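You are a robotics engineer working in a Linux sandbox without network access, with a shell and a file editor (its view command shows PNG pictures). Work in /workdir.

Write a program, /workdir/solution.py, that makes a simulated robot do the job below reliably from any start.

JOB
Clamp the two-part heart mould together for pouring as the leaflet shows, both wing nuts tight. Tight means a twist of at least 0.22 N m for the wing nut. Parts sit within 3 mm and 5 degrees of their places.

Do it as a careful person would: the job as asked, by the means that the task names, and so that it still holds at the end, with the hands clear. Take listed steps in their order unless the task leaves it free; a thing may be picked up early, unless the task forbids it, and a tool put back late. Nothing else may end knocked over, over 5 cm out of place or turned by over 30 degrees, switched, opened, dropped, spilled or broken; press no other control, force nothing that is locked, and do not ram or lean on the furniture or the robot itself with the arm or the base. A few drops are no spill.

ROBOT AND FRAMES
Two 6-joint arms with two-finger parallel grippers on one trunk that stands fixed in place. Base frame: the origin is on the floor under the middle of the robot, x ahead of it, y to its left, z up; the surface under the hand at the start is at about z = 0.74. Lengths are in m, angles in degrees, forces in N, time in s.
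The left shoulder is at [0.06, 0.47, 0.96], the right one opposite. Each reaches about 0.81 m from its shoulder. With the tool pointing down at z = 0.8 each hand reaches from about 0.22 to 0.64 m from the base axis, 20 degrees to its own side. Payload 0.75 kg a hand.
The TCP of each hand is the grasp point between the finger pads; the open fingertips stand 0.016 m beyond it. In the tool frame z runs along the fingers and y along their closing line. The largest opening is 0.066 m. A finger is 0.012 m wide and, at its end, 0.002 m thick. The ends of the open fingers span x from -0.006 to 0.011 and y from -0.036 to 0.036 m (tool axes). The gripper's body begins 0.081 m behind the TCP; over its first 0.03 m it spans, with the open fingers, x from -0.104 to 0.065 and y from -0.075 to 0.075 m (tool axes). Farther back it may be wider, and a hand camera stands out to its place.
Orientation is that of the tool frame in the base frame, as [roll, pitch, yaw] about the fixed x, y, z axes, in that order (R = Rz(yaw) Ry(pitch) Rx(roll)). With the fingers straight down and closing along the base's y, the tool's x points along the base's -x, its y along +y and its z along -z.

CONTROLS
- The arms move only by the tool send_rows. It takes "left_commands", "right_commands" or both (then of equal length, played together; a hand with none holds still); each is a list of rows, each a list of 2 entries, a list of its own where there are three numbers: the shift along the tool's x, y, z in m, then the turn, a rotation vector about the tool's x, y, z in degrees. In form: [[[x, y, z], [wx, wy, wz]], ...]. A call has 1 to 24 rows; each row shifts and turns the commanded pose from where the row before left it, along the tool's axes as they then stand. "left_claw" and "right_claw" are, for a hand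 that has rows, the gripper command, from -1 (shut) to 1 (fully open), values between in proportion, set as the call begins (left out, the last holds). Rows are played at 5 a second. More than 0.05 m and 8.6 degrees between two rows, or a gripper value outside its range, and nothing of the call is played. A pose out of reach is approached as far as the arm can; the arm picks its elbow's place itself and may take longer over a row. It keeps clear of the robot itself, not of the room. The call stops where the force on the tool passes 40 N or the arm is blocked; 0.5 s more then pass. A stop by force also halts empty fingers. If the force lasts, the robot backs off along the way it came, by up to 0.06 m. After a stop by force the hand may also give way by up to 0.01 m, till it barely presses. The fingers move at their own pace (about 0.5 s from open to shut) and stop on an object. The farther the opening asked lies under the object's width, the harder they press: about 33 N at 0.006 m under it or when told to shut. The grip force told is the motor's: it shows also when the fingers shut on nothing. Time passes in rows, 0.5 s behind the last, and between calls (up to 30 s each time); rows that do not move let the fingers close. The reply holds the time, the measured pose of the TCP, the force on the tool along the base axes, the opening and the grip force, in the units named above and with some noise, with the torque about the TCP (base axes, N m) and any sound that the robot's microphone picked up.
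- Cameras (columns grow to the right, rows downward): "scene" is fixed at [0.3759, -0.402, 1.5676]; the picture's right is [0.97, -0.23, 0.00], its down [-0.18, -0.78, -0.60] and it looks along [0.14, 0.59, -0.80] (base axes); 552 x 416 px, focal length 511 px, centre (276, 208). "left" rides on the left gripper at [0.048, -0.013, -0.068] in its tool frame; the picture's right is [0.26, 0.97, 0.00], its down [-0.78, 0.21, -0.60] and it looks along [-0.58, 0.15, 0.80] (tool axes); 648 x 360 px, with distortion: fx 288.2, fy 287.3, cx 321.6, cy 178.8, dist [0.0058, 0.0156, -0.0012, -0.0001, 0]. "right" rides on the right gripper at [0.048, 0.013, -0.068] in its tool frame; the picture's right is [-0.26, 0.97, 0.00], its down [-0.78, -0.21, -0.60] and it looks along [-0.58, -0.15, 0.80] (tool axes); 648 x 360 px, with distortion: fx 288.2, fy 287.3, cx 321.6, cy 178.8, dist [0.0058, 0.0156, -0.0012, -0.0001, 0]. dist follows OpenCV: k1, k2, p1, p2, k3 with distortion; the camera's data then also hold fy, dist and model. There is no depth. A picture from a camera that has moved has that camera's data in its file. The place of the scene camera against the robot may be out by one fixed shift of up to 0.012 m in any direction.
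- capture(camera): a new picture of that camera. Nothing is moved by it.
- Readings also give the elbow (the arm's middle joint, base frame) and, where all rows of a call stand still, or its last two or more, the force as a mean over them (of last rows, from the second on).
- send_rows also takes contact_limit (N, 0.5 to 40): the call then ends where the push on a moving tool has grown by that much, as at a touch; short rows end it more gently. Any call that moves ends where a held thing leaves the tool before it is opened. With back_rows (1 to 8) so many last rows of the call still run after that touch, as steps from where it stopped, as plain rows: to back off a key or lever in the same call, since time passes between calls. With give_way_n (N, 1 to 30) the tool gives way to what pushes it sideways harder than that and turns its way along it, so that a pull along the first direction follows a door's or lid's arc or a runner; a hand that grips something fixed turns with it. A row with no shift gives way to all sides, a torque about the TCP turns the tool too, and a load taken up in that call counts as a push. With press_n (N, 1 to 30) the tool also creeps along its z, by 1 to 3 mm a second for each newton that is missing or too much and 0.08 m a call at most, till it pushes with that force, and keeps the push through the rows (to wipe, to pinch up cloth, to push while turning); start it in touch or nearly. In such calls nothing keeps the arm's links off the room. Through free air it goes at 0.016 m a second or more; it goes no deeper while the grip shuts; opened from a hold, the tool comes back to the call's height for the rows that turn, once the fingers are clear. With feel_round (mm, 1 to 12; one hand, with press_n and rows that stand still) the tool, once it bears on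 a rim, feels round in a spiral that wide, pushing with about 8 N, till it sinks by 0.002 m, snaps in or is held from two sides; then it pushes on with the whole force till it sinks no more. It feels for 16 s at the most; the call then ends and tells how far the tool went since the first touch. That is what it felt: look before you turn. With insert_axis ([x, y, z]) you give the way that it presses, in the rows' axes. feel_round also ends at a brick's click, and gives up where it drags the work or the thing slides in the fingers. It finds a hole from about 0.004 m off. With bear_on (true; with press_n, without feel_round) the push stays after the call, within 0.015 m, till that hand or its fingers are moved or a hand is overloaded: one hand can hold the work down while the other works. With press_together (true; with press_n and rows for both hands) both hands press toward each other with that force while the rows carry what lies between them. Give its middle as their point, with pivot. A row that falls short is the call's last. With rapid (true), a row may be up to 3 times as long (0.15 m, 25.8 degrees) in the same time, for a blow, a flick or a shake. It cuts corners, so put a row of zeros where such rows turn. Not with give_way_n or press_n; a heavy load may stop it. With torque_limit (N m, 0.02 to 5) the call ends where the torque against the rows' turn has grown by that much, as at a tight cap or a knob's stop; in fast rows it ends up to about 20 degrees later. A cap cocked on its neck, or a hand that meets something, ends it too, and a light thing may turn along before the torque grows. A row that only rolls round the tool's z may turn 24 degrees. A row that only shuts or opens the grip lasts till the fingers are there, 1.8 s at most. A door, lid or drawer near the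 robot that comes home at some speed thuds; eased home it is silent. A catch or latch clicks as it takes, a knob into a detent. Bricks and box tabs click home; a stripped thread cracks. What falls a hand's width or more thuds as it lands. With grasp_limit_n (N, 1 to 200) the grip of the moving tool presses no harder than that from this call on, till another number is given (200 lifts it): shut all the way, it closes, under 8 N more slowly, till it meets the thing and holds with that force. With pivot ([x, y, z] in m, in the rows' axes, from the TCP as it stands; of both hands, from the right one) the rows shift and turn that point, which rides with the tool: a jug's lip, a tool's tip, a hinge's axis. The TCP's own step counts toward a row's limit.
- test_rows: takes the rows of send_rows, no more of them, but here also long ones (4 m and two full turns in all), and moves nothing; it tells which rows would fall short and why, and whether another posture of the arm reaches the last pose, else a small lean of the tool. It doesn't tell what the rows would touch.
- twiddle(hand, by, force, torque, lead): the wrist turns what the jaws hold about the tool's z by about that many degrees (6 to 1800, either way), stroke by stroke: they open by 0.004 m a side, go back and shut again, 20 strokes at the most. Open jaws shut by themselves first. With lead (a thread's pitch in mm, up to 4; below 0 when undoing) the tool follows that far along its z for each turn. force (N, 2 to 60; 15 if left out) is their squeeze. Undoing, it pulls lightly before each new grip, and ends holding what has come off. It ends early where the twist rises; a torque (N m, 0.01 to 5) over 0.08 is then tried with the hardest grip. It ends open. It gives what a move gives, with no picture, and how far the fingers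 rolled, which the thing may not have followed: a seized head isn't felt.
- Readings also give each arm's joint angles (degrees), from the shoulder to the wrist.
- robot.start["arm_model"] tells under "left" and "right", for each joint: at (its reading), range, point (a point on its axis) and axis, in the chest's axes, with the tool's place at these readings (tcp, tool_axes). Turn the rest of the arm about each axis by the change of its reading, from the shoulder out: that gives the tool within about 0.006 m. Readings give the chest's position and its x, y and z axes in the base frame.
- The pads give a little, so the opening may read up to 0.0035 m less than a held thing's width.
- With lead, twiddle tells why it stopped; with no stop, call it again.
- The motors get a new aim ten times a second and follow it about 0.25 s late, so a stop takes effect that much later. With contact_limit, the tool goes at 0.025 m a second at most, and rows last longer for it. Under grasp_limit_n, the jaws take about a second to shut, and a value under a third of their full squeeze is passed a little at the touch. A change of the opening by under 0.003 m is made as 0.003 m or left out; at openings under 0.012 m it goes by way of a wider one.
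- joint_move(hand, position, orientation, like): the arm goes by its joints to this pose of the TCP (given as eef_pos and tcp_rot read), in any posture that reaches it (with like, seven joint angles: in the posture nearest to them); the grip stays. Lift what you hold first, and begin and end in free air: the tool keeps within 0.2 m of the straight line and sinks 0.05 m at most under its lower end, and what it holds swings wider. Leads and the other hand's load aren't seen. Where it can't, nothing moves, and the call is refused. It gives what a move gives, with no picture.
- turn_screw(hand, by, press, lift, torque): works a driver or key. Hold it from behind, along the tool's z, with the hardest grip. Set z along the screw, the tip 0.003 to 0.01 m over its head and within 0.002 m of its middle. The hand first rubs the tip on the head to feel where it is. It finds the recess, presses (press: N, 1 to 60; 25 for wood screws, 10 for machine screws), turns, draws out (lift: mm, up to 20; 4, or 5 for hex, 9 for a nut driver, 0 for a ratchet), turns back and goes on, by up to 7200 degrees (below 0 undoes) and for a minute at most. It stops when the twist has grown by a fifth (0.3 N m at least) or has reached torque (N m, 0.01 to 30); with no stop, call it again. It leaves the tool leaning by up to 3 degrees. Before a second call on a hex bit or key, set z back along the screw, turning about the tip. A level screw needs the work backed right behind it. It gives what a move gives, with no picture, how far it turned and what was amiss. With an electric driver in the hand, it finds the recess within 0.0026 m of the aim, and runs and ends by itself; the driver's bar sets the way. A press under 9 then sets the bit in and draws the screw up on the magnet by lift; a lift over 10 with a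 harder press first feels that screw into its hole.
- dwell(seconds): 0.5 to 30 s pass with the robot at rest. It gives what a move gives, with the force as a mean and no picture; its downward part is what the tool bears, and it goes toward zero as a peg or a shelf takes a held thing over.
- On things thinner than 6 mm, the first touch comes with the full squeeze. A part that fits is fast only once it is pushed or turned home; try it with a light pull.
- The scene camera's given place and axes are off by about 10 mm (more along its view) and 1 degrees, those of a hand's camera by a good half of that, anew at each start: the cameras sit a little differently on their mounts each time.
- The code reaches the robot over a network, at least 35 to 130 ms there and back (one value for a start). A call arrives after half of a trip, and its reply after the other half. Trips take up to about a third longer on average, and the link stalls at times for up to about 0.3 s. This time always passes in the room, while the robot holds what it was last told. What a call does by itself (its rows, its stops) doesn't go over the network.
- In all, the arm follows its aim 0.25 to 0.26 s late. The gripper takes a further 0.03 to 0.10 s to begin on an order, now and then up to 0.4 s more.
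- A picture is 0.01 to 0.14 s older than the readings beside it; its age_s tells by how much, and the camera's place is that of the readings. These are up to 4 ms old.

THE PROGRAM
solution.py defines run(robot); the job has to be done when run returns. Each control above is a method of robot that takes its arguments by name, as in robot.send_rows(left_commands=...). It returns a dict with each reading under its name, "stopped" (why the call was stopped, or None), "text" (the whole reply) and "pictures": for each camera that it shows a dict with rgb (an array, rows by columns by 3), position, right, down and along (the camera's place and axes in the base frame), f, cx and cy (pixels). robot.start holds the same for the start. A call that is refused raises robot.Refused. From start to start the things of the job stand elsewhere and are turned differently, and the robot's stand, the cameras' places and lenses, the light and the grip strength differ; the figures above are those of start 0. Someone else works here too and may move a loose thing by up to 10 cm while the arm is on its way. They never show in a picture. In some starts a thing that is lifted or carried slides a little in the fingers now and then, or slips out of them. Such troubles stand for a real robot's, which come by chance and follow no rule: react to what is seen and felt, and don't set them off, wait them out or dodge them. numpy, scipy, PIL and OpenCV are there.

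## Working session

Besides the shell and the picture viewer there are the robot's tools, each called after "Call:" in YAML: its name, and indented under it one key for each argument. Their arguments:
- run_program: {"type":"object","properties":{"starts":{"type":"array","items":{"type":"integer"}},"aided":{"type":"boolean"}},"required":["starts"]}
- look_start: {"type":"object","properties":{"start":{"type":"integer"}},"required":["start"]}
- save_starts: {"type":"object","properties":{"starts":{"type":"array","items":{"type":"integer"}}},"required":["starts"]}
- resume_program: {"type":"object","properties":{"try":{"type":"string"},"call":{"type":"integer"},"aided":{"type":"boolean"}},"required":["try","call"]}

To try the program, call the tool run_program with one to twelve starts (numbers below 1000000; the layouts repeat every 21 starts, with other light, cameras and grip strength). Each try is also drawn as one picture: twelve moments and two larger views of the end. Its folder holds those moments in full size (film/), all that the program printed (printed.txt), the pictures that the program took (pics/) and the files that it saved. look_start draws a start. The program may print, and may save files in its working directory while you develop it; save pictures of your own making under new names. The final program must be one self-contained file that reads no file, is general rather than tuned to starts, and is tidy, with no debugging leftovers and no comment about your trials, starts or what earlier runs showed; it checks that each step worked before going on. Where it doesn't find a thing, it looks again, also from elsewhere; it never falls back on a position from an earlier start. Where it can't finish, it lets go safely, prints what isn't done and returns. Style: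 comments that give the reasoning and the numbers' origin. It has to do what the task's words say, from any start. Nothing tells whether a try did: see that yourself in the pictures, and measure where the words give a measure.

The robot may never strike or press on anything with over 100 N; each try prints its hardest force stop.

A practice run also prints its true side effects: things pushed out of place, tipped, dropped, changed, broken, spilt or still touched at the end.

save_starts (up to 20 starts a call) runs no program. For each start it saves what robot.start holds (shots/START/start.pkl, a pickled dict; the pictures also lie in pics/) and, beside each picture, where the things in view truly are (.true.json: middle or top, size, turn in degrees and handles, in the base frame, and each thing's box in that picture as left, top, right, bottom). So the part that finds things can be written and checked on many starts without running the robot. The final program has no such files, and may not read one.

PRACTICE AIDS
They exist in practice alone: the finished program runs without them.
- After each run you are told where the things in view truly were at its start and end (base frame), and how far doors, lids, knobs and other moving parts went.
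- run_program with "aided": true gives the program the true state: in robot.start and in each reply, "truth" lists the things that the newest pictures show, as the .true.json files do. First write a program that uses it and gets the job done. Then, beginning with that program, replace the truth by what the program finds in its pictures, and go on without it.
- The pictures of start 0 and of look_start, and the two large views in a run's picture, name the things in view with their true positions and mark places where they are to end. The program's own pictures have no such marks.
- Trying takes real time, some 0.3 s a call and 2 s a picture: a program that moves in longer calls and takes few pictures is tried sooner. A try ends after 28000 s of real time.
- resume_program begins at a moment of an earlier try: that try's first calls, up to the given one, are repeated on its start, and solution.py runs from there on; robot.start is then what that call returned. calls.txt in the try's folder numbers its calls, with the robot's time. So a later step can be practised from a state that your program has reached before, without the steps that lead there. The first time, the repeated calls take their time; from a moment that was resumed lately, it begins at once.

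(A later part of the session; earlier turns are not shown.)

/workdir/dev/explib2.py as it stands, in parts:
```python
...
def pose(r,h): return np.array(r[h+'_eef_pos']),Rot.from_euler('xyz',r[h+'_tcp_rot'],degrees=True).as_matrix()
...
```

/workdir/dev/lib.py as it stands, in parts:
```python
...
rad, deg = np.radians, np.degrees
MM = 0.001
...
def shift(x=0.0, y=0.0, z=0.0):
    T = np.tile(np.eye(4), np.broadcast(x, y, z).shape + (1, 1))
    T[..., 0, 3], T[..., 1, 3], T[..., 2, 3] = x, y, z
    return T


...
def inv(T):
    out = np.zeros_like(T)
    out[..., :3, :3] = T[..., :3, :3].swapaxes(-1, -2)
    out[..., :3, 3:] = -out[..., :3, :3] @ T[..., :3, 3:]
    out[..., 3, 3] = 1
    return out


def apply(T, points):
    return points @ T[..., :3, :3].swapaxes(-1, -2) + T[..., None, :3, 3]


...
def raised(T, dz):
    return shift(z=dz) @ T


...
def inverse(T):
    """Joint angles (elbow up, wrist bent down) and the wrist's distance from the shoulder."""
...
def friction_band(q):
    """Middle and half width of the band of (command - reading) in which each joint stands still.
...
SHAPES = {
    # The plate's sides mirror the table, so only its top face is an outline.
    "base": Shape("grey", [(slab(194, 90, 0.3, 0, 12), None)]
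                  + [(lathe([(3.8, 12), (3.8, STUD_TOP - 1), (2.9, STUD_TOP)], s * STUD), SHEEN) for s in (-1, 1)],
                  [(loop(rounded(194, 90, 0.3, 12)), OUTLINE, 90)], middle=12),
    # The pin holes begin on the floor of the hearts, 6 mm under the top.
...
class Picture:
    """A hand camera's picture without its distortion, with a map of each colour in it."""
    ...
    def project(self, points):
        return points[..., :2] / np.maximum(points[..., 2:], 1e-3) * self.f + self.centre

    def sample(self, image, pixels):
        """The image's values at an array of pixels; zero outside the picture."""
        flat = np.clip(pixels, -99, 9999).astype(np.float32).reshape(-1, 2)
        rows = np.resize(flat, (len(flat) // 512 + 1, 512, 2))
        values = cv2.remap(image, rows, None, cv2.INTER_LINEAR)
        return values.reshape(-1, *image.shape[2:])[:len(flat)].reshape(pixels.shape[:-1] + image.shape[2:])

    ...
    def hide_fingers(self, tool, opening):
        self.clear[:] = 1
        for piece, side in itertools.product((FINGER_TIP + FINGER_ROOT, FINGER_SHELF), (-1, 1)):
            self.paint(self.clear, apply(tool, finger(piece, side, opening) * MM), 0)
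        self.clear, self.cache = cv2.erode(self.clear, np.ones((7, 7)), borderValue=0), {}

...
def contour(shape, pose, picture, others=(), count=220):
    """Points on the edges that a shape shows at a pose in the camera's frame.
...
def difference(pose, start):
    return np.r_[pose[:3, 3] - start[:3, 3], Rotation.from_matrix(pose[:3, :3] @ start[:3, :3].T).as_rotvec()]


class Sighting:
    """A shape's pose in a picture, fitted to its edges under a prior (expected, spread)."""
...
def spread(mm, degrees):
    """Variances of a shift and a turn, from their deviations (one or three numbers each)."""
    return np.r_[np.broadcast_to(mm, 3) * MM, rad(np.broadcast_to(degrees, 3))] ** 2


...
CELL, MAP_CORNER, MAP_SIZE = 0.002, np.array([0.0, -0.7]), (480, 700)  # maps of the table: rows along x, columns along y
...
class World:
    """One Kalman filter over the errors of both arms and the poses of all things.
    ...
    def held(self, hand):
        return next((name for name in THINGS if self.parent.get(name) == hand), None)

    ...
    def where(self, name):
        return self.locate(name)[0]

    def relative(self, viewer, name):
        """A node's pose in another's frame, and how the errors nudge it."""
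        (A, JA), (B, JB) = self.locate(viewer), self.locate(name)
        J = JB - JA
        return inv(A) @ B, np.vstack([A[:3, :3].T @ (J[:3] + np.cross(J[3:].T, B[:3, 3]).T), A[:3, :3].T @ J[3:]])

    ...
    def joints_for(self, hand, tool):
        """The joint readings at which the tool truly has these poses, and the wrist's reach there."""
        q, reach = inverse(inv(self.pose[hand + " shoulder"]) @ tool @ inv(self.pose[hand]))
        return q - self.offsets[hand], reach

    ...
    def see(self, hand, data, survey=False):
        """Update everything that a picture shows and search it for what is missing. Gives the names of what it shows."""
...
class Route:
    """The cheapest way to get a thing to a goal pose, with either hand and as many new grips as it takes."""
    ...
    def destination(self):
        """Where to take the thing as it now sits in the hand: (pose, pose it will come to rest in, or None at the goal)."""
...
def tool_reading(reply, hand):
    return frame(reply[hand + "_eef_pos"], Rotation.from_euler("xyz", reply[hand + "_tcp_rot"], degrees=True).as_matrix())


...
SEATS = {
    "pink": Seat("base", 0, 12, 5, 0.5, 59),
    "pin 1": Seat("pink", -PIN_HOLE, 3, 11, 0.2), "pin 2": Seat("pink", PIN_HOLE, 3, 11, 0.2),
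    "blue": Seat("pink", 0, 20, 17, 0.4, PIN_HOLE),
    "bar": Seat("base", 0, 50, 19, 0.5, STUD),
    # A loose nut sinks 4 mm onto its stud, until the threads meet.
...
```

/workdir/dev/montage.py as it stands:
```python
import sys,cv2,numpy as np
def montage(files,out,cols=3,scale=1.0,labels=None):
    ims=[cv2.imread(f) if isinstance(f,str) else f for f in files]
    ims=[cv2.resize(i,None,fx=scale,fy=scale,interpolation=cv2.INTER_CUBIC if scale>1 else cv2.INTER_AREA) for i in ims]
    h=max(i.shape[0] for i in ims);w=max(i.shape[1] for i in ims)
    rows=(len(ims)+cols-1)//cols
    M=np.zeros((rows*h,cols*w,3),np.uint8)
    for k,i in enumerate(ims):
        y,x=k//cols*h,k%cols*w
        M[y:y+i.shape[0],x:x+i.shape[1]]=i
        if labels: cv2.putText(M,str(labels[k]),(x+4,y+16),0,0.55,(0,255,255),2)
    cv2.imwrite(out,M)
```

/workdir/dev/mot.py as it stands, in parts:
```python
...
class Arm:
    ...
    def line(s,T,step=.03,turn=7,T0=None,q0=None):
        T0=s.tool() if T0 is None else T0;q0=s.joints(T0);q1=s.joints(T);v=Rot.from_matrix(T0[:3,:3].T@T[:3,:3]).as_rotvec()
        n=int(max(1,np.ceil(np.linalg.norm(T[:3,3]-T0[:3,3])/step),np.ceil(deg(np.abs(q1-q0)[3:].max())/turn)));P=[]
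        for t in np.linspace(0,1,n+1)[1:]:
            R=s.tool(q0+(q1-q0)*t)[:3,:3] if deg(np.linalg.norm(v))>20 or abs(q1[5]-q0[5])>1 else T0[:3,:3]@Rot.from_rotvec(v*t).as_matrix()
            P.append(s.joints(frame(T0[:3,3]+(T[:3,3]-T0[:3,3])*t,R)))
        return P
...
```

View /workdir/runs/031_start10/v0049.jpg

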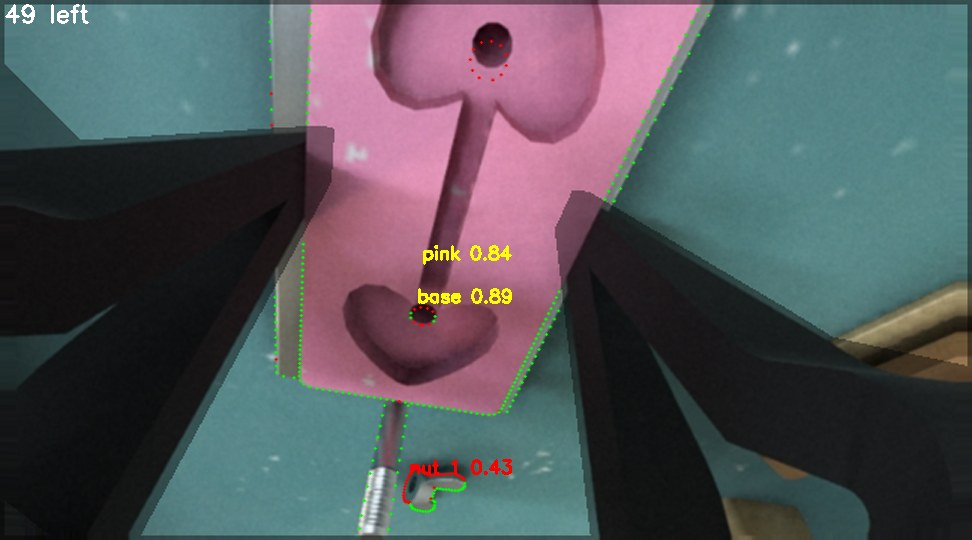

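```bash
cd /workdir; grep "=====\|END" runs/031_start*/out.txt; nproc; uptime
```

```text
runs/031_start10/out.txt:   0 ===== survey t=0 real=0
runs/031_start10/out.txt:  20 ===== pink t=22.5 real=30
runs/031_start10/out.txt: 411 ===== pin 1 t=349.3 real=549
runs/031_start10/out.txt: 449 ===== pin 2 t=382.9 real=598
runs/031_start10/out.txt: 517 ===== blue t=436.5 real=671
runs/031_start10/out.txt: 559 END t=477.4 real=724
runs/031_start6/out.txt:   0 ===== survey t=0 real=0
runs/031_start6/out.txt:  35 ===== pink t=43.9 real=58
runs/031_start6/out.txt:1456 ===== pin 1 t=1218.3 real=1858
runs/031_start6/out.txt:1512 ===== pin 2 t=1264.8 real=1907
runs/031_start6/out.txt:1533 END t=1283.5 real=1926
2
 15:15:50 up  5:25,  0 users,  load average: 0.05, 0.03, 0.09
```

```bash
cd /workdir/dev; cat > rp.py <<'E'
# offline replay helpers
from lib import *
import pickle,glob
from montage import montage
np.set_printoptions(precision=2,suppress=True,linewidth=200)
def sees(run): return {s[0]:s for s in pickle.load(open(glob.glob(f'/workdir/runs/{run}')[0]+'/sees.pkl','rb'))}
def load(s):
    n,hand,before,data,truth=s;W=World.__new__(World);W.__dict__=pickle.loads(before);W.views=[];W.clutter=np.zeros(MAP_SIZE,np.float32)
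    data={**data,'rgb':cv2.imdecode(data['rgb'],1)};return W,hand,data,truth
def picture(W,hand,data):
    p=Picture(data,W.table_colour[hand]);p.hide_fingers(inv(W.pose[hand+' camera']),W.opening[hand]);return p
def overlay(p,items,box=None,sc=3):
    x0,y0,x1,y1=box or (0,0,648,360)
    im=cv2.resize(np.clip(p.rgb[y0:y1,x0:x1,::-1],0,255).astype(np.uint8),None,fx=sc,fy=sc,interpolation=cv2.INTER_CUBIC)
    for shape,T,col in items:
        P,N,K,V=contour(shape,T,p)
        for u in p.project(apply(T,P))[V]: cv2.circle(im,tuple(np.round(((u-[x0,y0]+.5)*sc-.5)*8).astype(int)),8,col,-1,cv2.LINE_AA,3)
    return im
E
cat > t1.py <<'E'
from rp import *
S=sees('031_start10')
W,h,d,t=load(S[38]);p=picture(W,h,d);T=W.relative(h+' camera','pink')[0];print(W.pose['pink'][:3,3]*1e3,W.opening)
im=overlay(p,[(SHAPES['pink'],T,(0,255,0))],(150,0,520,320),3)
cv2.imwrite('/workdir/view/a.png',im)
E
OMP_NUM_THREADS=1 python3 t1.py
```

```text
[ 2.91  0.   22.62] {'left': 0.054, 'right': 0.066}
```

View /workdir/view/a.png

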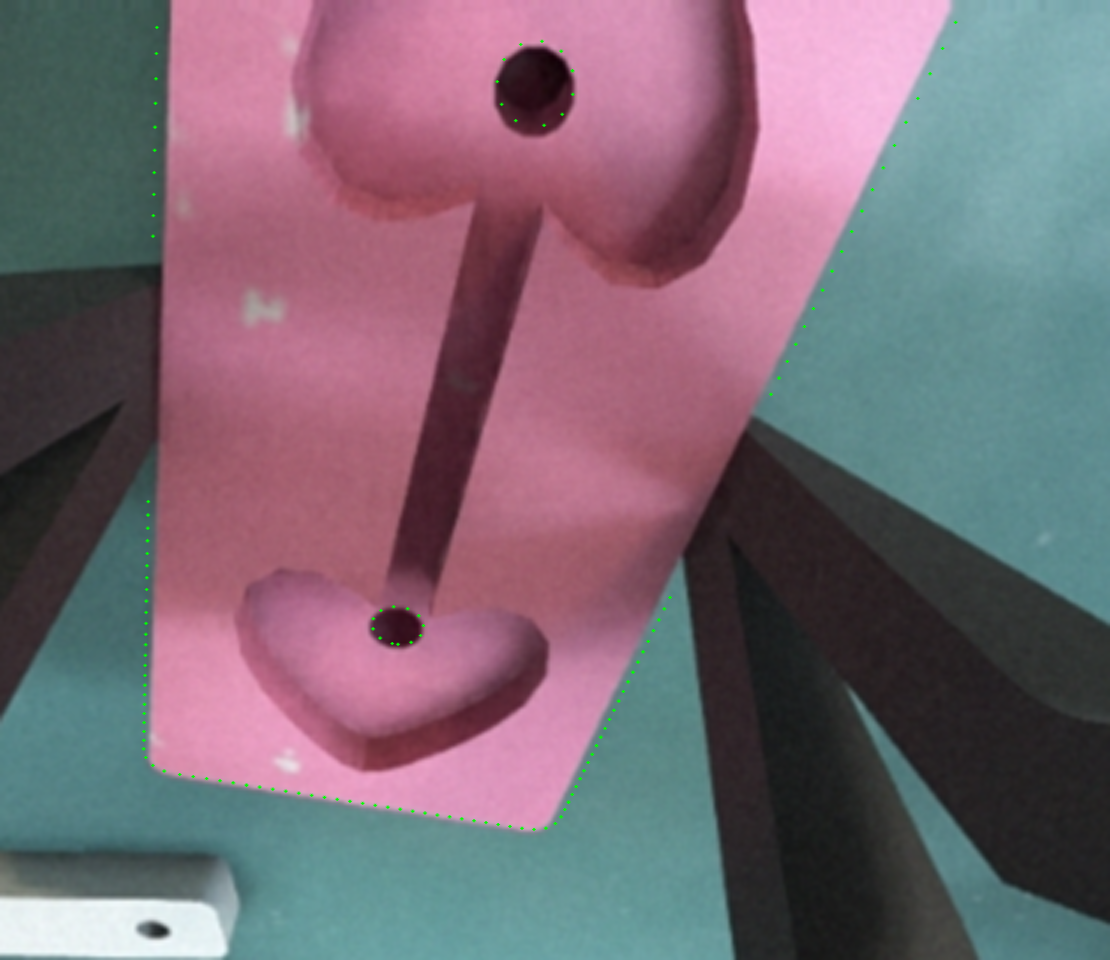

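```bash
cd /workdir/dev; cat > t1.py <<'E'
from rp import *
import copy
def scaled(shape,s):
    o=copy.copy(shape);s=np.array(s);o.pieces=[(V*s,k) for V,k in shape.pieces];o.lines=[(V*s,k,w) for V,k,w in shape.lines];o.faces=[np.unique(ConvexHull(V).equations.round(7),axis=0) for V,_ in o.pieces];return o
for run in ('031_start10','031_start6'):
    S=sees(run);prev=None;c=0
    for n in sorted(S):
        W,h,d,t=load(S[n]);held=W.held(h)
        if held in('pink','blue') and prev!=held and (c<3 or held=='blue'):
            c+=1;p=picture(W,h,d);T=W.relative(h+' camera',held)[0];out=[]
            for sx in (1,1.006,1.012):
              for w in (54,54.4,54.8,55.2,56):
                s=Sighting(p,scaled(SHAPES[held],[sx,w/56,1]),T,np.diag(spread(1.5,1.5)),reaches=(8,5,3,2));
                out.append((round(s.support,3),sx,w,(difference(W.pose[h+' camera']@s.pose,W.pose[held])*[1e3,1e3,1e3,57,57,57]).round(1)))
            print(run,n,held,W.opening[h]);[print('   ',o) for o in sorted(out,key=lambda o:-o[0])[:4]]
        prev=held
E
OMP_NUM_THREADS=1 python3 t1.py; sed -n '/===== pin 1/,$p' ../runs/031_start10/out.txt | cut -c1-300
```

```text
031_start10 38 pink 0.054
    (np.float64(0.965), 1, 54.4, array([-0.5, -0. , -0. ,  0.2, -0.1,  0.2]))
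    (np.float64(0.965), 1.006, 54.8, array([-0.8, -0. ,  0.5,  0.2, -0.2,  0.2]))
    (np.float64(0.965), 1.012, 55.2, array([-1.1,  0. ,  1. ,  0.2, -0.2,  0.2]))
    (np.float64(0.953), 1, 54.8, array([-0.9, -0. ,  0.4,  0.2, -0.3,  0.2]))
031_start10 87 pink 0.054
    (np.float64(0.925), 1, 54, array([-0.9, -0.1, -0.2,  0.1, -0. , -0.2]))
    (np.float64(0.918), 1.006, 54.4, array([-1.2, -0. ,  0.3,  0.1, -0.1, -0.2]))
    (np.float64(0.91), 1.006, 54.8, array([-1.4, -0. ,  0.6,  0.2, -0.3, -0.2]))
    (np.float64(0.908), 1.012, 55.2, array([-1.7, -0. ,  1.1,  0.2, -0.4, -0.2]))
031_start10 137 pink 0.054
    (np.float64(0.953), 1.006, 54.8, array([-1.4,  0.1,  0.6, -0.2, -0.4, -0.1]))
    (np.float64(0.952), 1, 54.4, array([-1.1,  0. ,  0. , -0.2, -0.3, -0.1]))
    (np.float64(0.949), 1.012, 55.2, array([-1.7,  0.1,  1.1, -0.2, -0.4, -0.1]))
    (np.float64(0.946), 1.012, 54.8, array([-1.3,  0.1,  0.7, -0.2, -0.2, -0.1]))
031_start10 537 blue 0.054
    (np.float64(0.954), 1.006, 54.8, array([-1.3,  0.1,  0.3, -1. , -0.3, -0.1]))
    (np.float64(0.954), 1.012, 55.2, array([-1.6,  0.1,  0.8, -1. , -0.4, -0.1]))
    (np.float64(0.952), 1, 54.4, array([-1. ,  0. , -0.2, -1. , -0.3, -0.1]))
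    (np.float64(0.942), 1, 54.8, array([-1.4,  0.1,  0.3, -1. , -0.5, -0.1]))
031_start6 54 pink 0.0534
    (np.float64(0.983), 1.006, 54.4, array([-0.1,  0.1,  0.8, -0.4, -0.3,  0.1]))
    (np.float64(0.982), 1, 54, array([ 0.2,  0.1,  0.3, -0.4, -0.3,  0.1]))
    (np.float64(0.981), 1.012, 54.8, array([-0.4,  0.2,  1.2, -0.3, -0.4,  0.1]))
    (np.float64(0.965), 1.012, 54.4, array([-0.1,  0.2,  1. , -0.5, -0.1,  0. ]))
031_start6 104 pink 0.0534
    (np.float64(0.972), 1.012, 54.8, array([-0.8, -0.1,  1.6, -0.2, -0.2,  0. ]))
    (np.float64(0.97), 1.006, 54.4, array([-0.4, -0. ,  1.1, -0.2, -0.2,  0. ]))
    (np.float64(0.968), 1, 54, array([-0.1,  0.1,  0.5, -0.2, -0.2,  0. ]))
    (np.float64(0.966), 1, 54.4, array([-0.4,  0. ,  1. , -0.3, -0.3, -0. ]))
031_start6 149 pink 0.0534
    (np.float64(0.974), 1.012, 54.8, array([-1. , -0. ,  1.5, -0.4, -0.2, -0.1]))
    (np.float64(0.973), 1.006, 54.4, array([-0.7,  0.1,  1. , -0.4, -0.2, -0.1]))
    (np.float64(0.971), 1, 54, array([-0.3,  0.1,  0.5, -0.4, -0.2, -0.1]))
    (np.float64(0.967), 1, 54.4, array([-0.7,  0.1,  0.9, -0.5, -0.3, -0.1]))
 411 ===== pin 1 t=349.3 real=549
 411 route pin 1 right 1.0 False [-0. -0. 40.] 15.0
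 411 travel 1 0.012
 413 travel 1 0.012
 416   see r pin 1:0.78/42[-2.   0.1 -0.1  0.   0.3]
 416 travel 1 0.012
 419   see r pin 1:0.84/53[-2.1  0.3 -0.1  0.   0.3]
 420   advance [(0.5, -0.1, 0.2)]
 420   align [0.5]
 423   advance [(-1.5, -1.5, 8.9), (-0.1, -0.8, 3.0), (1.9, 1.7, 1.4)]
 424   align [2.8, 0.6]
 425 width 0.0047
 430   see r bar!:0.35/99 pin 1^:0.97/47[-2.1 -0.4  0.4  0.   0.9]
 430 destination [ 0.34 -0.01  0.76] True
 430 travel 1 0.012
 433   see r base!:0.42/81 pink:0.72/150[-2.7  1.3 -0.4  0.7  0.2] pin 1^:0.51/47[-2.3  1.4  0.6  0.   0.1]
 434   advance [(0.5, 0.8, -0.1)]
 436   see r pink:0.65/132[-2.5  1.3 -0.3  0.7  0.2] pin 1^:0.47/47[-2.4  1.5  0.2  0.   0.5]
 437   advance [(0.5, 0.9, 0.3)]
 438   align [1.0, 0.1]
 442   advance [(0.2, 0.3, 2.4), (0.6, 0.9, 2.3), (1.4, 2.1, 2.4), (-0.6, -0.9, -4.5)]
 443   advance [(0.1, 0.2, -0.4)]
 443 left -0.4
 449   see r pink:0.74/163[-2.3  1.3 -0.2  0.7  0.1] pin 1:0.45/37[-2.8  1.4 -0.2  0.   0.2]
 449 seated? pin 1 [ 0. -0.  0.] 0.0
 449 ===== pin 2 t=382.9 real=598
 449 route pin 2 right 0.9 False [-0. -0. 40.] 15.0
 449 travel 1 0.012
 452   see r pin 2:0.75/43[-1.2  0.5 -0.2  0.   0.2]
 452 travel 1 0.012
 455   see r pin 2:0.82/53[-1.1  0.5 -0.1  0.   0.2]
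 456   advance [(0.1, -0.2, -0.1)]
 456   align [0.2]
 459   advance [(-2.2, -1.2, 9.2), (-0.4, -0.1, 3.4), (1.6, 1.3, 0.9)]
 461   align [2.2, 1.3, 0.5]
 462 width 0.0047
 467   see r pin 2^:0.97/45[-0.6  1.4 -0.2  0.   0.8]
 467 destination [0.33 0.05 0.76] True
 467 travel 1 0.012
 470   see r pink:0.92/106[-2.5  1.4 -0.2  0.6  0.1] pin 2^:0.68/46[-3.3  1.   1.2  0.   0.1]
 471   advance [(0.7, 0.6, 0.1)]
 473   see r pink:0.83/100[-2.6  1.3 -0.1  0.7  0. ] pin 2^:0.63/45[-3.5  1.1  0.8  0.  -0.6]
 474   advance [(0.9, 0.9, 0.7)]
 483   align [1.3, 0.5, 0.4, 1.1, 1.5, 1.9, 1.3, 0.7, 1.8]
 488   advance [(-0.4, 1.4, 4.5), (0.1, 2.0, 3.8), (-0.2, 1.1, 4.0), (-0.1, 1.2, 3.8), (0.1, 1.6, 3.7)]
 488 left 3.7
 491   advance [(0.2, 1.3, 0.4)]
 493   see r pink:0.85/100[-2.6  1.4 -0.1  0.7  0.1] pin 2^:0.56/44[-3.1  1.5  0.2  0.  -0.4]
 494   advance [(0.0, -0.2, -1.2)]
 494   align [0.2]
 498   advance [(1.4, 1.6, 3.4), (1.8, 2.3, 3.6), (1.8, 2.3, 3.5), (1.7, 2.3, 3.4)]
 498 left 3.4
 501   advance [(1.1, 1.1, 0.5)]
 503   see r pink:0.83/102[-2.7  1.3 -0.   0.7  0.1] pin 2^:0.82/45[-3.2  1.8  0.2  0.  -0.1]
 504   advance [(0.6, 0.3, -0.1)]
 505   align [0.6, 0.1]
 510   advance [(0.5, 1.2, 3.6), (0.4, 0.9, 2.6), (0.7, 1.5, 2.5), (1.3, 2.5, 2.2), (0.5, 0.8, -2.9)]
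 511   advance [(0.1, 0.2, -0.4)]
 511 left -0.4
 517   see r pink:0.89/125[-2.7  1.3 -0.   0.7  0.1] pin 2:0.60/37[-3.2  2.1  0.   0.   0.2]
 517 seated? pin 2 [-0. -0. -0.] 0.1
 517 ===== blue t=436.5 real=671
 517 route blue left 0.4 False [ 5.  0. 23.] 5.0
 517 travel 1 0.012
 518 travel 1 0.012
 521   see l pink:0.93/156[-2.7  1.3  0.   0.7  0.1]
 521 travel 1 0.012
 524   see l pink!:0.42/67 blue:0.98/156[-1.2  2.4  0.1 -0.5  0.1]
 524 travel 1 0.012
 527   see l blue:0.97/160[-1.3  2.4  0.1 -0.5  0.1]
 528   advance [(-0.5, -0.7, -0.1)]
 528   align [0.9]
 531   advance [(0.2, -1.0, 9.8), (0.4, -0.3, 3.7), (2.3, -0.4, -0.1)]
 532   align [2.4, 1.3]
 533 width 0.054
 537   see l blue^:0.72/147[-1.2  1.4 -0.4 -0.6  1.3]
 537 destination [0.33 0.02 0.77] True
 537 travel 1 0.012
 540   see l blue^:0.77/153[-2.6  3.3 -1.3 -0.2  0. ]
 542   advance [(1.0, -0.9, 7.6), (0.1, -0.1, -1.4)]
 544   see l base!:0.21/34 blue^:0.76/151[-3.   3.1 -1.9 -0.2  0.3]
 546   advance [(0.1, -0.6, 1.9), (0.4, 0.5, -1.3)]
 549   align [0.6, 0.7, 0.4, 0.2]
 550   advance [(-0.1, 0.4, -1.6)]
 554   advance [(0.9, -0.9, 9.3), (1.0, -1.6, 8.9), (1.8, -3.1, 8.8), (0.6, -3.1, 8.8)]
 554 left 8.8
 557   advance [(0.3, 0.4, -1.4)]
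 559   see l base!:0.20/33 blue^:0.77/153[-2.3  3.9 -1.9 -0.   0.3]
 559 TROUBLE pink is not where it was
 559 Traceback (most recent call last):
  File "solution.py", line 1517, in run
    MAIN(job)
    ~~~~^^^^^
  File "solution.py", line 1522, in MAIN
    def MAIN(job): job.run()
                   ~~~~~~~^^
  File "solution.py", line 1452, in run
    step()
    ~~~~^^
  File "solution.py", line 1448, in <lambda>
    steps = [("survey", lambda: self.survey(whole=True))] + [(name, lambda name=name: self.fit(name)) for name in SEATS]
                                                                                      ~~~~~~~~^^^^^^
  File "solution.py", line 1442, in fit
    self.bring(name)
    ~~~~~~~~~~^^^^^^
  File "solution.py", line 1508, in bring
    def bring(job, name): job.world.focus = (name, SEATS[name].host); return _bring(job, name)
                                                                             ~~~~~~^^^^^^^^^^^
  File "solution.py", line 1430, in bring
    self.insert(arm, route, pose)
    ~~~~~~~~~~~^^^^^^^^^^^^^^^^^^
  File "solution.py", line 1392, in insert
    goal, point = target()
                  ~~~~~~^^
  File "solution.py", line 1383, in target
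    raise Trouble(f"{seat.host} is not where it was")
<run_path>.Trouble: pink is not where it was

 559 END t=477.4 real=724
```

```bash
cd /workdir/dev; cat > lg.py <<'E'
from rp import *
import sys
SH={'left':shift(.06,.47,.96),'right':shift(.06,-.47,.96)}
MIR={'left':np.array([-1,1,1,-1,1,-1]),'right':np.ones(6)}
def calls(run):
    L=pickle.load(open(glob.glob(f'/workdir/runs/{run}')[0]+'/log.pkl','rb'));out=[];h=None;cmd={}
    for n,name,k,r in L:
        if name=='capture': continue
        if name=='joint_move': h=k['hand'];cmd[h]=np.delete(k['like'],2)*MIR[h]
        if name=='send_rows': h='left' if 'left_commands' in k else 'right'
        if h is None: continue
        T=tool_reading(r,h);q=deg(inverse(inv(SH[h])@T)[0]);m,hw=friction_band(rad(q))
        out.append(dict(n=n,name=name,h=h,cmd=cmd.get(h),q=q,T=T,t=r['t'],mid=deg(m),half=deg(hw),r=r,k=k))
    return out
if __name__=='__main__':
    C=calls(sys.argv[1]);a,b=map(int,sys.argv[2:4])
    for p,c in zip(C,C[1:]):
        if a<=c['n']<=b: print(c['n'],c['name'][:5],f"{c['t']-p['t']:.1f}s",'dcmd',(c['cmd']-p['cmd']).round(2),'dq',(c['q']-p['q']).round(2),'band',((c['cmd']-c['q']-c['mid'])/c['half']).round(1),'dp',((c['T']-p['T'])[:3,3]*1e3).round(1))
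E
python3 lg.py 031_start10 44 64; python3 lg.py 031_start10 474 490;  python3 lg.py 031_start10 417 424
```

```text
44 joint 1.1s dcmd [ 0.    1.6   1.63 -0.3  -3.35  0.16] dq [-0.03  1.62  1.38 -0.04 -3.09  0.06] band [ 1.7  0.6  1.6 -3.7 -2.3  0.7] dp [ -0.2  -0.5 -21.7]
45 joint 0.8s dcmd [-0.08  1.8   1.04  0.68 -2.83 -0.34] dq [ 0.06  1.87  0.94  0.01 -2.8  -0.06] band [ 0.5  0.6  1.8  1.9 -2.4 -1.6] dp [  0.6   0.1 -21.7]
46 joint 0.8s dcmd [ 0.    2.    0.7  -0.42 -2.69  0.37] dq [ 0.04  1.81  1.03 -0.   -3.06  0.02] band [ 0.2  0.8  1.  -1.6 -0.9  1.3] dp [  0.2   0.3 -21.5]
47 joint 0.8s dcmd [ 0.    0.41  0.09 -0.11 -0.49  0.09] dq [ 0.01  0.27  0.34 -0.21 -0.74  0.1 ] band [ 0.1  0.9  0.4 -0.7  0.1  1.2] dp [-0.6 -0.1 -4.1]
48 dwell 1.0s dcmd [0. 0. 0. 0. 0. 0.] dq [-0.    0.02  0.06  0.   -0.09 -0.  ] band [ 0.1  0.9  0.3 -0.7  0.4  1.2] dp [-0.1  0.1 -0.5]
50 joint 1.0s dcmd [ 0.01  0.55  0.19 -0.38 -0.85  0.36] dq [-0.01  0.64  0.03 -0.1  -0.62  0.04] band [ 0.3  0.8  0.7 -3.1 -0.5  3.9] dp [-0.3 -0.2 -6. ]
51 joint 0.8s dcmd [ 0.    0.    0.    0.16 -0.24  0.  ] dq [0. 0. 0. 0. 0. 0.] band [ 0.3  0.8  0.7 -1.8 -1.4  3.9] dp [0. 0. 0.]
52 joint 0.7s dcmd [ 0.    0.    0.    0.16 -0.24  0.  ] dq [ 0.01  0.02 -0.02 -0.   -0.    0.01] band [ 0.2  0.8  0.7 -0.5 -2.4  3.9] dp [ 0.1  0.  -0.1]
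53 joint 0.8s dcmd [ 0.    0.    0.    0.13 -0.22  0.02] dq [-0.04 -0.01  0.07  0.07 -0.56  0.22] band [ 0.5  0.8  0.5  0.  -1.   2.2] dp [ 0.7 -1.4 -0.2]
54 joint 0.8s dcmd [ 0.    0.    0.    0.16  0.23 -0.29] dq [-0.04  0.01  0.02  0.16  0.01 -0.22] band [ 0.9  0.8  0.5 -0.  -0.1  1.6] dp [ 0.   0.2 -0.2]
55 joint 0.7s dcmd [ 0.    0.    0.    0.11  0.18 -0.16] dq [0. 0. 0. 0. 0. 0.] band [0.9 0.8 0.5 0.9 0.6 0.2] dp [0. 0. 0.]
56 joint 0.9s dcmd [ 0.    0.    0.    0.11  0.18 -0.16] dq [-0.01  0.    0.02  0.   -0.02 -0.01] band [ 0.9  0.8  0.4  1.8  1.4 -1.1] dp [-0.1  0.  -0.1]
57 joint 0.7s dcmd [-0.   -0.   -0.    0.13  0.17 -0.18] dq [ 0.02  0.1  -0.01  0.29  0.58 -0.51] band [ 0.7  0.7  0.5  0.4 -0.2  1.7] dp [-0.2  2.5 -0.9]
58 joint 0.8s dcmd [ 0.    0.   -0.   -0.22 -0.48  0.38] dq [ 0.    0.05  0.14 -0.01 -0.42  0.1 ] band [ 0.7  0.6  0.1 -1.4 -0.5  4. ] dp [ 0.2 -0.4 -1.1]
59 joint 0.8s dcmd [ 0.    0.    0.   -0.22 -0.34  0.28] dq [ 0.04 -0.04  0.07 -0.16 -0.08  0.22] band [ 0.4  0.7 -0.1 -1.9 -1.5  4.6] dp [-0.1  0.   0. ]
60 joint 0.8s dcmd [ 0.    0.61 -0.74 -0.07  0.07 -0.27] dq [ 0.06  0.16 -0.25 -0.21 -0.04  0.26] band [-0.1  1.2 -1.2 -0.6 -1.1  0.2] dp [ 0.5 -1.  -0.3]
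61 joint 0.7s dcmd [ 0.    0.1   0.01 -0.16 -0.11  0.04] dq [-0.    0.04 -0.08 -0.    0.04 -0.  ] band [-0.1  1.2 -1.  -2.  -1.7  0.5] dp [ 0.1 -0.2  0. ]
62 joint 0.8s dcmd [0.   0.22 0.12 0.   0.   0.  ] dq [-0.01  0.04 -0.06  0.    0.02 -0.01] band [-0.   1.5 -0.6 -2.  -1.8  0.6] dp [ 0.  -0.2 -0.1]
63 joint 0.7s dcmd [0.   0.22 0.12 0.   0.   0.  ] dq [ 0.03  0.08 -0.15 -0.1   0.12  0.08] band [-0.3  1.6  0.1 -1.2 -2.3 -0.1] dp [ 0.1 -0.2  0. ]
64 send_ 1.4s dcmd [0. 0. 0. 0. 0. 0.] dq [ 0.01  0.61 -0.11 -0.26 -0.49  0.23] band [-0.3  0.9  0.4  1.  -0.3 -2. ] dp [-0.4 -0.7 -5.1]
474 joint 1.0s dcmd [ 0.    0.24  0.35  0.01 -0.69 -0.06] dq [-0.02  0.44 -0.06  0.01 -0.37 -0.03] band [ 0.5  0.9  1.3 -1.  -0.2  3.3] dp [ 0.4  0.3 -3.8]
475 joint 0.8s dcmd [0.   0.   0.   0.09 0.3  0.2 ] dq [ 0.   -0.02  0.15  0.15 -0.02  0.2 ] band [ 0.4  0.9  0.9 -1.5  1.1  3.2] dp [-0.7 -0.4 -0.6]
476 joint 0.7s dcmd [ 0.    0.    0.   -0.07  0.12  0.  ] dq [ 0.   -0.    0.06 -0.   -0.06  0.  ] band [ 0.4  0.9  0.8 -2.1  1.9  3.2] dp [-0.1 -0.1 -0.3]
477 joint 0.8s dcmd [ 0.    0.    0.   -0.08  0.09  0.01] dq [ 0.02  0.02  0.03 -0.49  0.03  0.23] band [0.2 0.9 0.7 1.4 2.1 1.4] dp [ 0.8 -0.8 -0.4]
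478 joint 0.8s dcmd [ 0.    0.    0.    0.33 -0.01 -0.15] dq [ 0.01  0.06 -0.08 -0.02  0.33  0.41] band [ 0.1  0.8  0.9  4.3  0.7 -3.3] dp [-0.4 -0.7 -0.4]
479 joint 0.7s dcmd [ 0.    0.    0.    0.33 -0.26 -0.53] dq [-0.03  0.02  0.01  0.87  0.01 -0.86] band [ 0.4  0.8  0.9 -0.3 -0.4 -0.6] dp [-1.9  0.9 -0.2]
480 joint 0.8s dcmd [ 0.    0.    0.   -0.46 -0.29  0.24] dq [ 0.    0.07 -0.06 -0.48  0.08  0.2 ] band [ 0.3  0.7  1.  -0.  -1.8 -0.2] dp [ 1.1 -0.7 -0.4]
481 joint 1.0s dcmd [-0.    0.    0.    0.02 -0.33  0.04] dq [ 0.04  0.03  0.   -0.26 -0.24  0.2 ] band [ 0.   0.7  1.   2.3 -2.2 -1.5] dp [ 0.6  0.5 -0.1]
482 joint 0.7s dcmd [ 0.    0.    0.    0.15 -0.11 -0.04] dq [-0.01 -0.11  0.21  0.52 -0.68 -0.23] band [ 0.1  0.8  0.6 -0.8  0.1  0.1] dp [-0.5  1.9  0.6]
483 joint 0.8s dcmd [-0.    0.    0.   -0.34  0.34  0.17] dq [-0.    0.06 -0.1  -0.01  0.14  0.  ] band [ 0.1  0.8  0.8 -3.6  0.9  1.5] dp [ 0.  -0.1 -0.2]
484 joint 0.8s dcmd [ 0.    0.47  0.17 -0.02 -0.02  0.1 ] dq [ 0.07 -0.02  0.07 -0.25 -0.07  0.12] band [-0.5  1.3  1.  -1.7  1.1  1.3] dp [-0.1 -0.1 -0.2]
485 joint 0.7s dcmd [0.   0.22 0.12 0.   0.   0.  ] dq [ 0.02  0.06  0.07 -0.09 -0.33 -0.02] band [-0.7  1.5  1.1 -0.9  2.4  1.5] dp [ 0.3  0.5 -0.7]
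486 joint 0.8s dcmd [ 0.   -0.14 -0.09 -0.29 -0.09  0.25] dq [ 0.08  0.   -0.11 -0.31  0.4   0.65] band [-1.3  1.3  1.2 -0.7  0.5 -1.8] dp [-0.3 -0.7  0.2]
487 joint 0.7s dcmd [0.   0.22 0.12 0.   0.   0.  ] dq [-0.    0.05 -0.05  0.    0.   -0.01] band [-1.2  1.5  1.6 -0.7  0.5 -1.8] dp [ 0.1  0.1 -0.2]
488 joint 0.8s dcmd [0.   0.22 0.12 0.   0.   0.  ] dq [ 0.07 -0.05  0.17 -0.24 -0.32  0.12] band [-1.8  1.8  1.5  1.3  1.8 -2.8] dp [ 0.1  0.3 -0.1]
489 joint 0.8s dcmd [ 0.1  -2.75 -1.16 -0.03  0.17  0.21] dq [-0.02 -0.01 -0.22  0.16  0.44 -0.22] band [-0.8 -1.3 -0.7 -0.3  0.7  0.8] dp [-0.3 -0.1  1. ]
490 joint 0.8s dcmd [ 0.03 -1.14 -0.52 -0.23  1.66  0.23] dq [-0.03 -1.17 -0.43  0.01  1.49 -0.04] band [-0.3 -1.3 -0.9 -2.4  1.4  3. ] dp [ 0.4  0.1 13.1]
417 joint 1.1s dcmd [-0.4   5.37 -1.72  0.2  -3.88 -0.25] dq [-0.34  5.18 -1.45  0.2  -3.92 -0.28] band [-0.7  0.9 -0.7 -0.4 -1.2 -0.3] dp [  9.7   2.7 -40.9]
418 dwell 1.0s dcmd [0. 0. 0. 0. 0. 0.] dq [-0.01  0.04 -0.08  0.01 -0.06 -0.02] band [-0.7  0.9 -0.6 -0.5 -1.  -0.1] dp [0.5 0.2 0.1]
420 joint 1.1s dcmd [ 0.    1.9  -0.98  0.01 -0.96  0.12] dq [-0.02  1.83 -0.86  0.02 -0.97 -0.04] band [-0.5  1.  -0.9 -0.6 -0.9  1.2] dp [  2.7   1.5 -13.1]
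421 joint 0.7s dcmd [ 0.    0.86 -0.5   0.3  -0.36 -0.31] dq [ 0.    1.05 -0.68 -0.   -0.28 -0.  ] band [-0.5  0.8 -0.4  2.  -1.2 -1.4] dp [ 1.4  0.9 -6.8]
422 joint 0.8s dcmd [ 0.    1.03 -0.62  0.01 -0.4  -0.  ] dq [-0.03  0.84 -0.41  0.02 -0.53 -0.05] band [-0.2  1.  -0.9  1.9 -0.7 -1. ] dp [ 1.5  0.6 -5.9]
423 joint 0.8s dcmd [ 0.    0.47 -0.3   0.12 -0.17 -0.11] dq [-0.01  0.41 -0.35  0.42 -0.64 -0.28] band [-0.2  1.  -0.8 -0.6  1.2  0.5] dp [ 1.9  2.4 -1.6]
424 joint 0.8s dcmd [ 0.   -0.    0.   -0.16  0.75  0.15] dq [ 0.01  0.16 -0.1  -0.16  0.54  0.11] band [-0.2  0.9 -0.6 -0.6  2.   0.7] dp [-1.3 -1.2 -1.6]
```

```bash
cd /workdir/dev; cat > mo.py <<'E'
import sys,cv2,glob
from montage import montage
d=glob.glob('/workdir/runs/'+sys.argv[1])[0]
ims=[cv2.imread(f'{d}/v{int(n):04d}.jpg') for n in sys.argv[2:]]
montage(ims,'/workdir/view/a.png',2 if len(ims)<=6 else 3,.9 if len(ims)<=4 else .75 if len(ims)<=6 else .6)
E
python3 mo.py 031_start10 430 433 449 473; tail -32 ../runs/031_start6/out.txt | cut -c1-250 | head -20
```

```text
    ~~~~^^
  File "solution.py", line 1448, in <lambda>
    steps = [("survey", lambda: self.survey(whole=True))] + [(name, lambda name=name: self.fit(name)) for name in SEATS]
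                                                                                      ~~~~~~~~^^^^^^
  File "solution.py", line 1442, in fit
    self.bring(name)
    ~~~~~~~~~~^^^^^^
  File "solution.py", line 1508, in bring
    def bring(job, name): job.world.focus = (name, SEATS[name].host); return _bring(job, name)
                                                                             ~~~~~~^^^^^^^^^^^
  File "solution.py", line 1430, in bring
    self.insert(arm, route, pose)
    ~~~~~~~~~~~^^^^^^^^^^^^^^^^^^
  File "solution.py", line 1386, in insert
    arm.travel(raised(target()[0], max(seat.entry, STUD_TOP * MM + TABLE - pose[2, 3] if seat.length else 0) + 0.025))
    ~~~~~~~~~~^^^^^^^^^^^^^^^^^^^^^^^^^^^^^^^^^^^^^^^^^^^^^^^^^^^^^^^^^^^^^^^^^^^^^^^^^^^^^^^^^^^^^^^^^^^^^^^^^^^^^^^^
  File "solution.py", line 1138, in travel
    self.goto(q)
    ~~~~~~~~~^^^
  File "solution.py", line 1111, in goto
```

View /workdir/view/a.png

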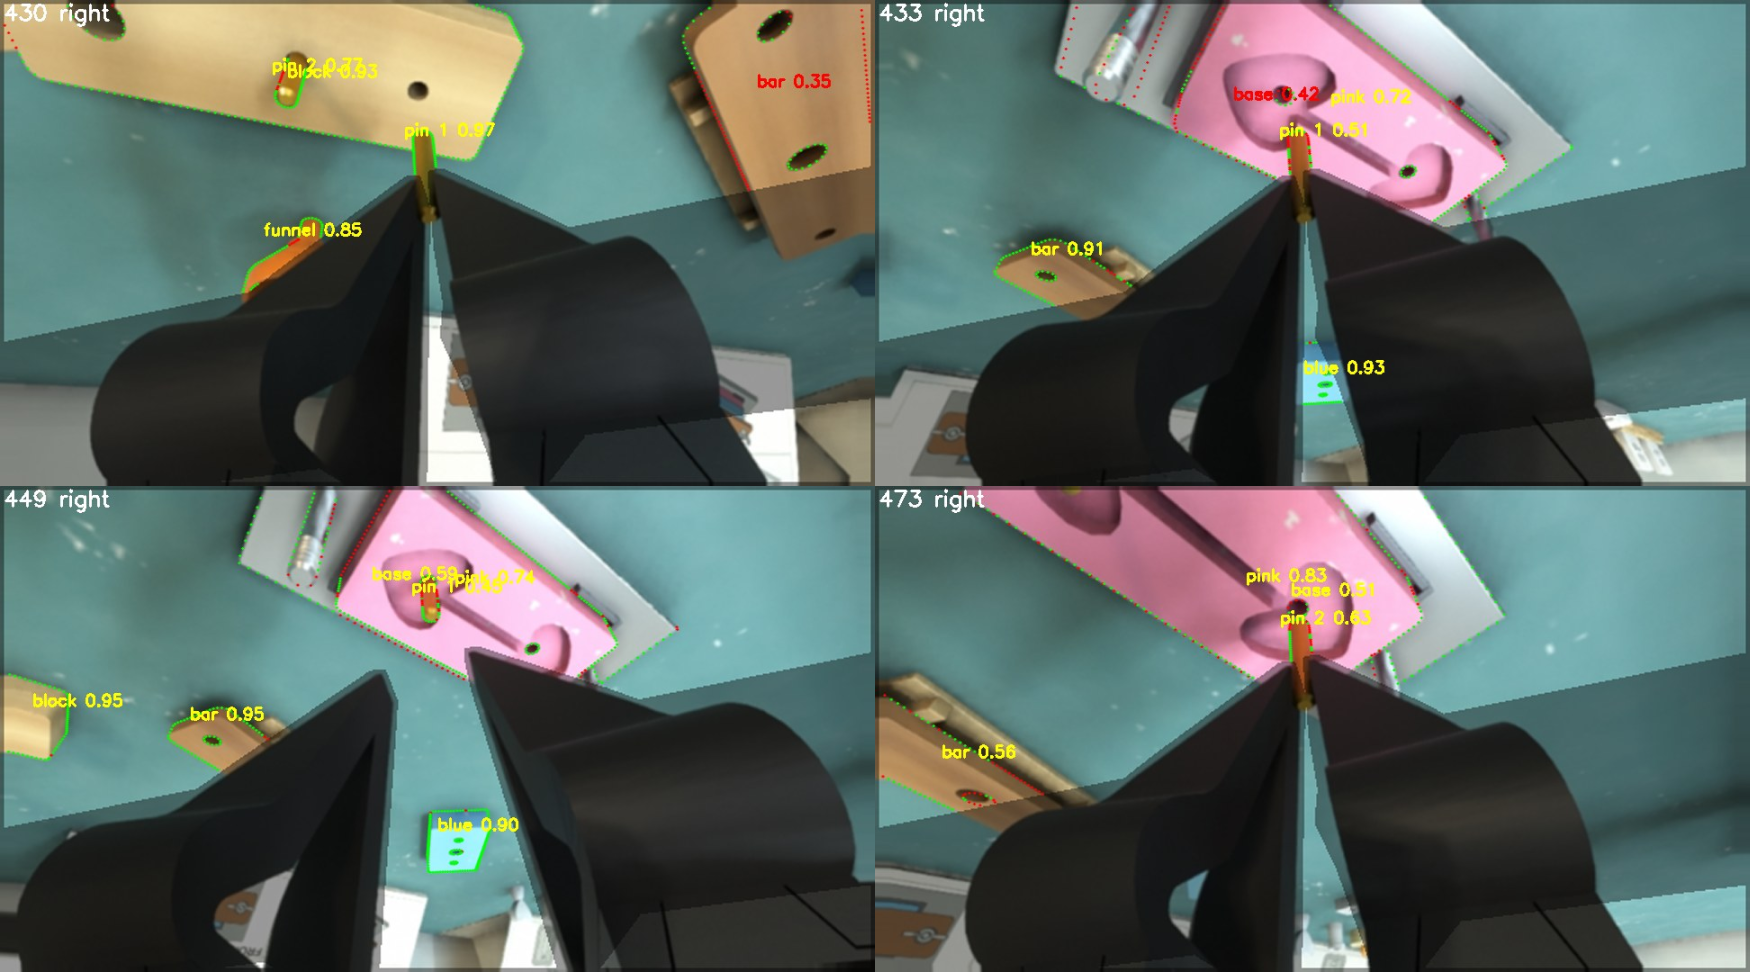

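```bash
cd /workdir/dev; sed -n '/===== pin 1/,/Traceback/p' ../runs/031_start6/out.txt | cut -c1-260; python3 lg.py 031_start6 1528 1535; python3 -c "
from lg import *
C=calls('031_start6');print(C[-1]['q'],C[-1]['T'][:3,3])"
```

```text
1456 ===== pin 1 t=1218.3 real=1858
1456 route pin 1 right 1.7 False [ 1. -0. 40.] 20.0
1457 travel 1 0.012
1460   see r pin 1:0.84/43[-3.8  1.2 -0.   0.   0.4]
1460 travel 1 0.012
1463   see r pin 1:0.86/58[-3.8  1.2 -0.1  0.   0.3]
1464   advance [(0.9, 1.2, 0.2)]
1466   align [1.5, 1.8, 0.4]
1469   advance [(-2.6, -1.4, 10.2), (0.2, -0.5, 4.7), (0.8, -0.1, 0.5)]
1472   align [0.9, 1.6, 1.5, 0.5]
1473 width 0.0046
1478   see r pin 1^:0.98/54[-3.6  1.6  0.1  0.   0.4]
1478 destination [ 0.39 -0.04  0.75] True
1478 travel 1 0.012
1481   see r pink:0.78/118[-5.1  1.9 -0.5  0.7  0. ] pin 1^:0.85/54[-5.2  1.7  0.2  0.   0.2]
1482   advance [(1.1, 1.0, 0.7)]
1484   see r pink:0.76/107[-5.2  1.9 -0.3  0.7  0.2] pin 1^:0.80/55[-5.7  2.5 -0.2  0.  -0.4]
1485   advance [(0.5, -0.1, 0.9)]
1486   align [0.5, 0.1]
1490   advance [(0.6, 0.6, 3.2), (0.7, 0.7, 3.1), (0.9, 1.3, 2.7), (1.0, 1.5, 2.6)]
1490 left 2.6
1493   advance [(0.6, 0.7, 0.7)]
1495   see r pink:0.74/108[-5.3  1.8 -0.2  0.7  0.3] pin 1^:0.79/56[-5.1  1.6 -0.4  0.   0.1]
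1496   advance [(-0.5, 1.5, -0.9)]
1502   align [1.6, 0.5, 1.5, 0.5, 0.6, 0.4, 0.2]
1504   advance [(0.5, 1.5, 3.7), (-0.5, -0.1, 0.4)]
1506   advance [(-0.3, 0.5, 3.6), (0.1, 0.6, 0.1)]
1506 left 0.1
1512   see r pink:0.79/159[-5.3  0.8 -0.1  0.7  0.4] pin 1:0.68/39[-5.4  1.3 -0.   0.   0.3]
1512 seated? pin 1 [ 0.1 -0.1  0.1] 0.2
1512 ===== pin 2 t=1264.8 real=1907
1512 route pin 2 right 1.6 False [ 6.  0. 38.] 15.0
1512 travel 1 0.012
1515   see r pink:0.62/62[-5.8  1.9  0.8  0.1  1.3] pin 2:0.96/47[-5.3  1.8  0.4  0.   5.8]
1515 travel 1 0.012
1518   see r pink:0.67/35[-4.7  1.   1.9  0.5  2.6] pin 2:0.90/50[-5.4  1.2  0.1  0.   6. ]
1519   advance [(-0.7, 1.3, 0.1)]
1522   align [1.5, 2.6, 1.5, 0.1]
1526   advance [(0.2, -2.1, 10.8), (0.5, -1.1, 4.8), (0.8, 0.0, 1.1), (1.1, 1.3, 0.6)]
1527   align [1.8, 0.5]
1528 width 0.0046
1533   see r pink:0.64/56[-4.7  1.1  1.3  0.1  4.2] pin 2^:0.90/18[-3.7  2.3 -0.5  0.   1.1]
1533 destination [0.42 0.02 0.76] True
1533 travel 1 0.012
1533 TROUBLE joint_move was refused: it found no way there; nothing moved
1533 Traceback (most recent call last):
1528 send_ 1.4s dcmd [0. 0. 0. 0. 0. 0.] dq [-0.04 -0.05  0.07 -0.13  0.15  0.03] band [ 0.6  0.9 -0.3 -1.3  0.8  0.1] dp [-0.3 -1.   0. ]
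1529 joint 0.8s dcmd [-0.   -1.96 -0.35 -0.    0.37  0.19] dq [-0.   -0.04 -0.17  0.    0.35  0.04] band [ 0.6 -1.3 -0.7 -1.3  0.9  1.3] dp [-0.2  0.   1.2]
1530 joint 0.8s dcmd [ 0.   -1.15 -0.36 -0.15  1.47  0.34] dq [ 0.02 -1.2  -0.4  -0.07  1.5   0.2 ] band [ 0.5 -1.2 -0.6 -2.   0.8  2.5] dp [ 0.1  0.5 13.7]
1531 joint 0.9s dcmd [-0.02 -1.91 -1.07 -0.26  2.91  0.65] dq [-0.03 -1.84 -1.05 -0.14  2.9   0.51] band [ 0.6 -1.3 -0.7 -3.   0.9  3.7] dp [-0.1  0.  23.2]
1532 dwell 1.0s dcmd [0. 0. 0. 0. 0. 0.] dq [ 0.02  0.03 -0.27 -0.09  0.31  0.1 ] band [ 0.4 -1.3 -0.  -2.3 -0.4  2.9] dp [0.1 0.1 1. ]
[ 26.67  51.06  54.68  10.19  67.27 143.61] [ 0.57 -0.18  0.82]
```

```bash
cd /workdir/dev; cat > t1.py <<'E'
from rp import *
out=[]
for run,ns in (('031_start10',[14,23]),('031_start6',[38])):
    S=sees(run)
    for n in ns:
        W,h,d,t=load(S[n]);W.see(h,d);p=picture(W,h,d);T=W.relative(h+' camera','base')[0]
        g=np.stack(np.meshgrid(np.arange(-100,100,.2),np.arange(50,-50,-.2)),-1)*MM
        im=p.sample(p.rgb,p.project(apply(T,np.dstack([g,np.full(g.shape[:2],.017)]))))
        im=np.clip(im[...,::-1],0,255).astype(np.uint8).copy()
        for x in range(-90,100,10): cv2.line(im,(500+x*5,245),(500+x*5,255),(0,0,255));cv2.putText(im,str(x),(490+x*5,270),0,.35,(0,0,255))
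        for y in range(-40,50,10): cv2.line(im,(495,250-y*5),(505,250-y*5),(0,0,255))
        out.append(im);print(inv(T)[:3,3])
cv2.imwrite('/workdir/view/a.png',np.vstack(out[1:]))
W,h,d,t=load(S[1533]);W.see(h,d);R=Route(W,'pin 2',W.where('pink')@SEATS['pin 2'].pose);R.hand='right';pose,_=R.destination();print(deg(W.joints_for('right',raised(pose@inv(W.pose['pin 2']),.036))[0]))
E
OMP_NUM_THREADS=1 python3 t1.py
```

```text
[0.28 0.08 0.34]
[0.04 0.   0.19]Traceback (most recent call last):
  File "/workdir/dev/t1.py", line 6, in <module>
    W,h,d,t=load(S[n]);W.see(h,d);p=picture(W,h,d);T=W.relative(h+' camera','base')[0]
                 ~^^^
KeyError: 38
```

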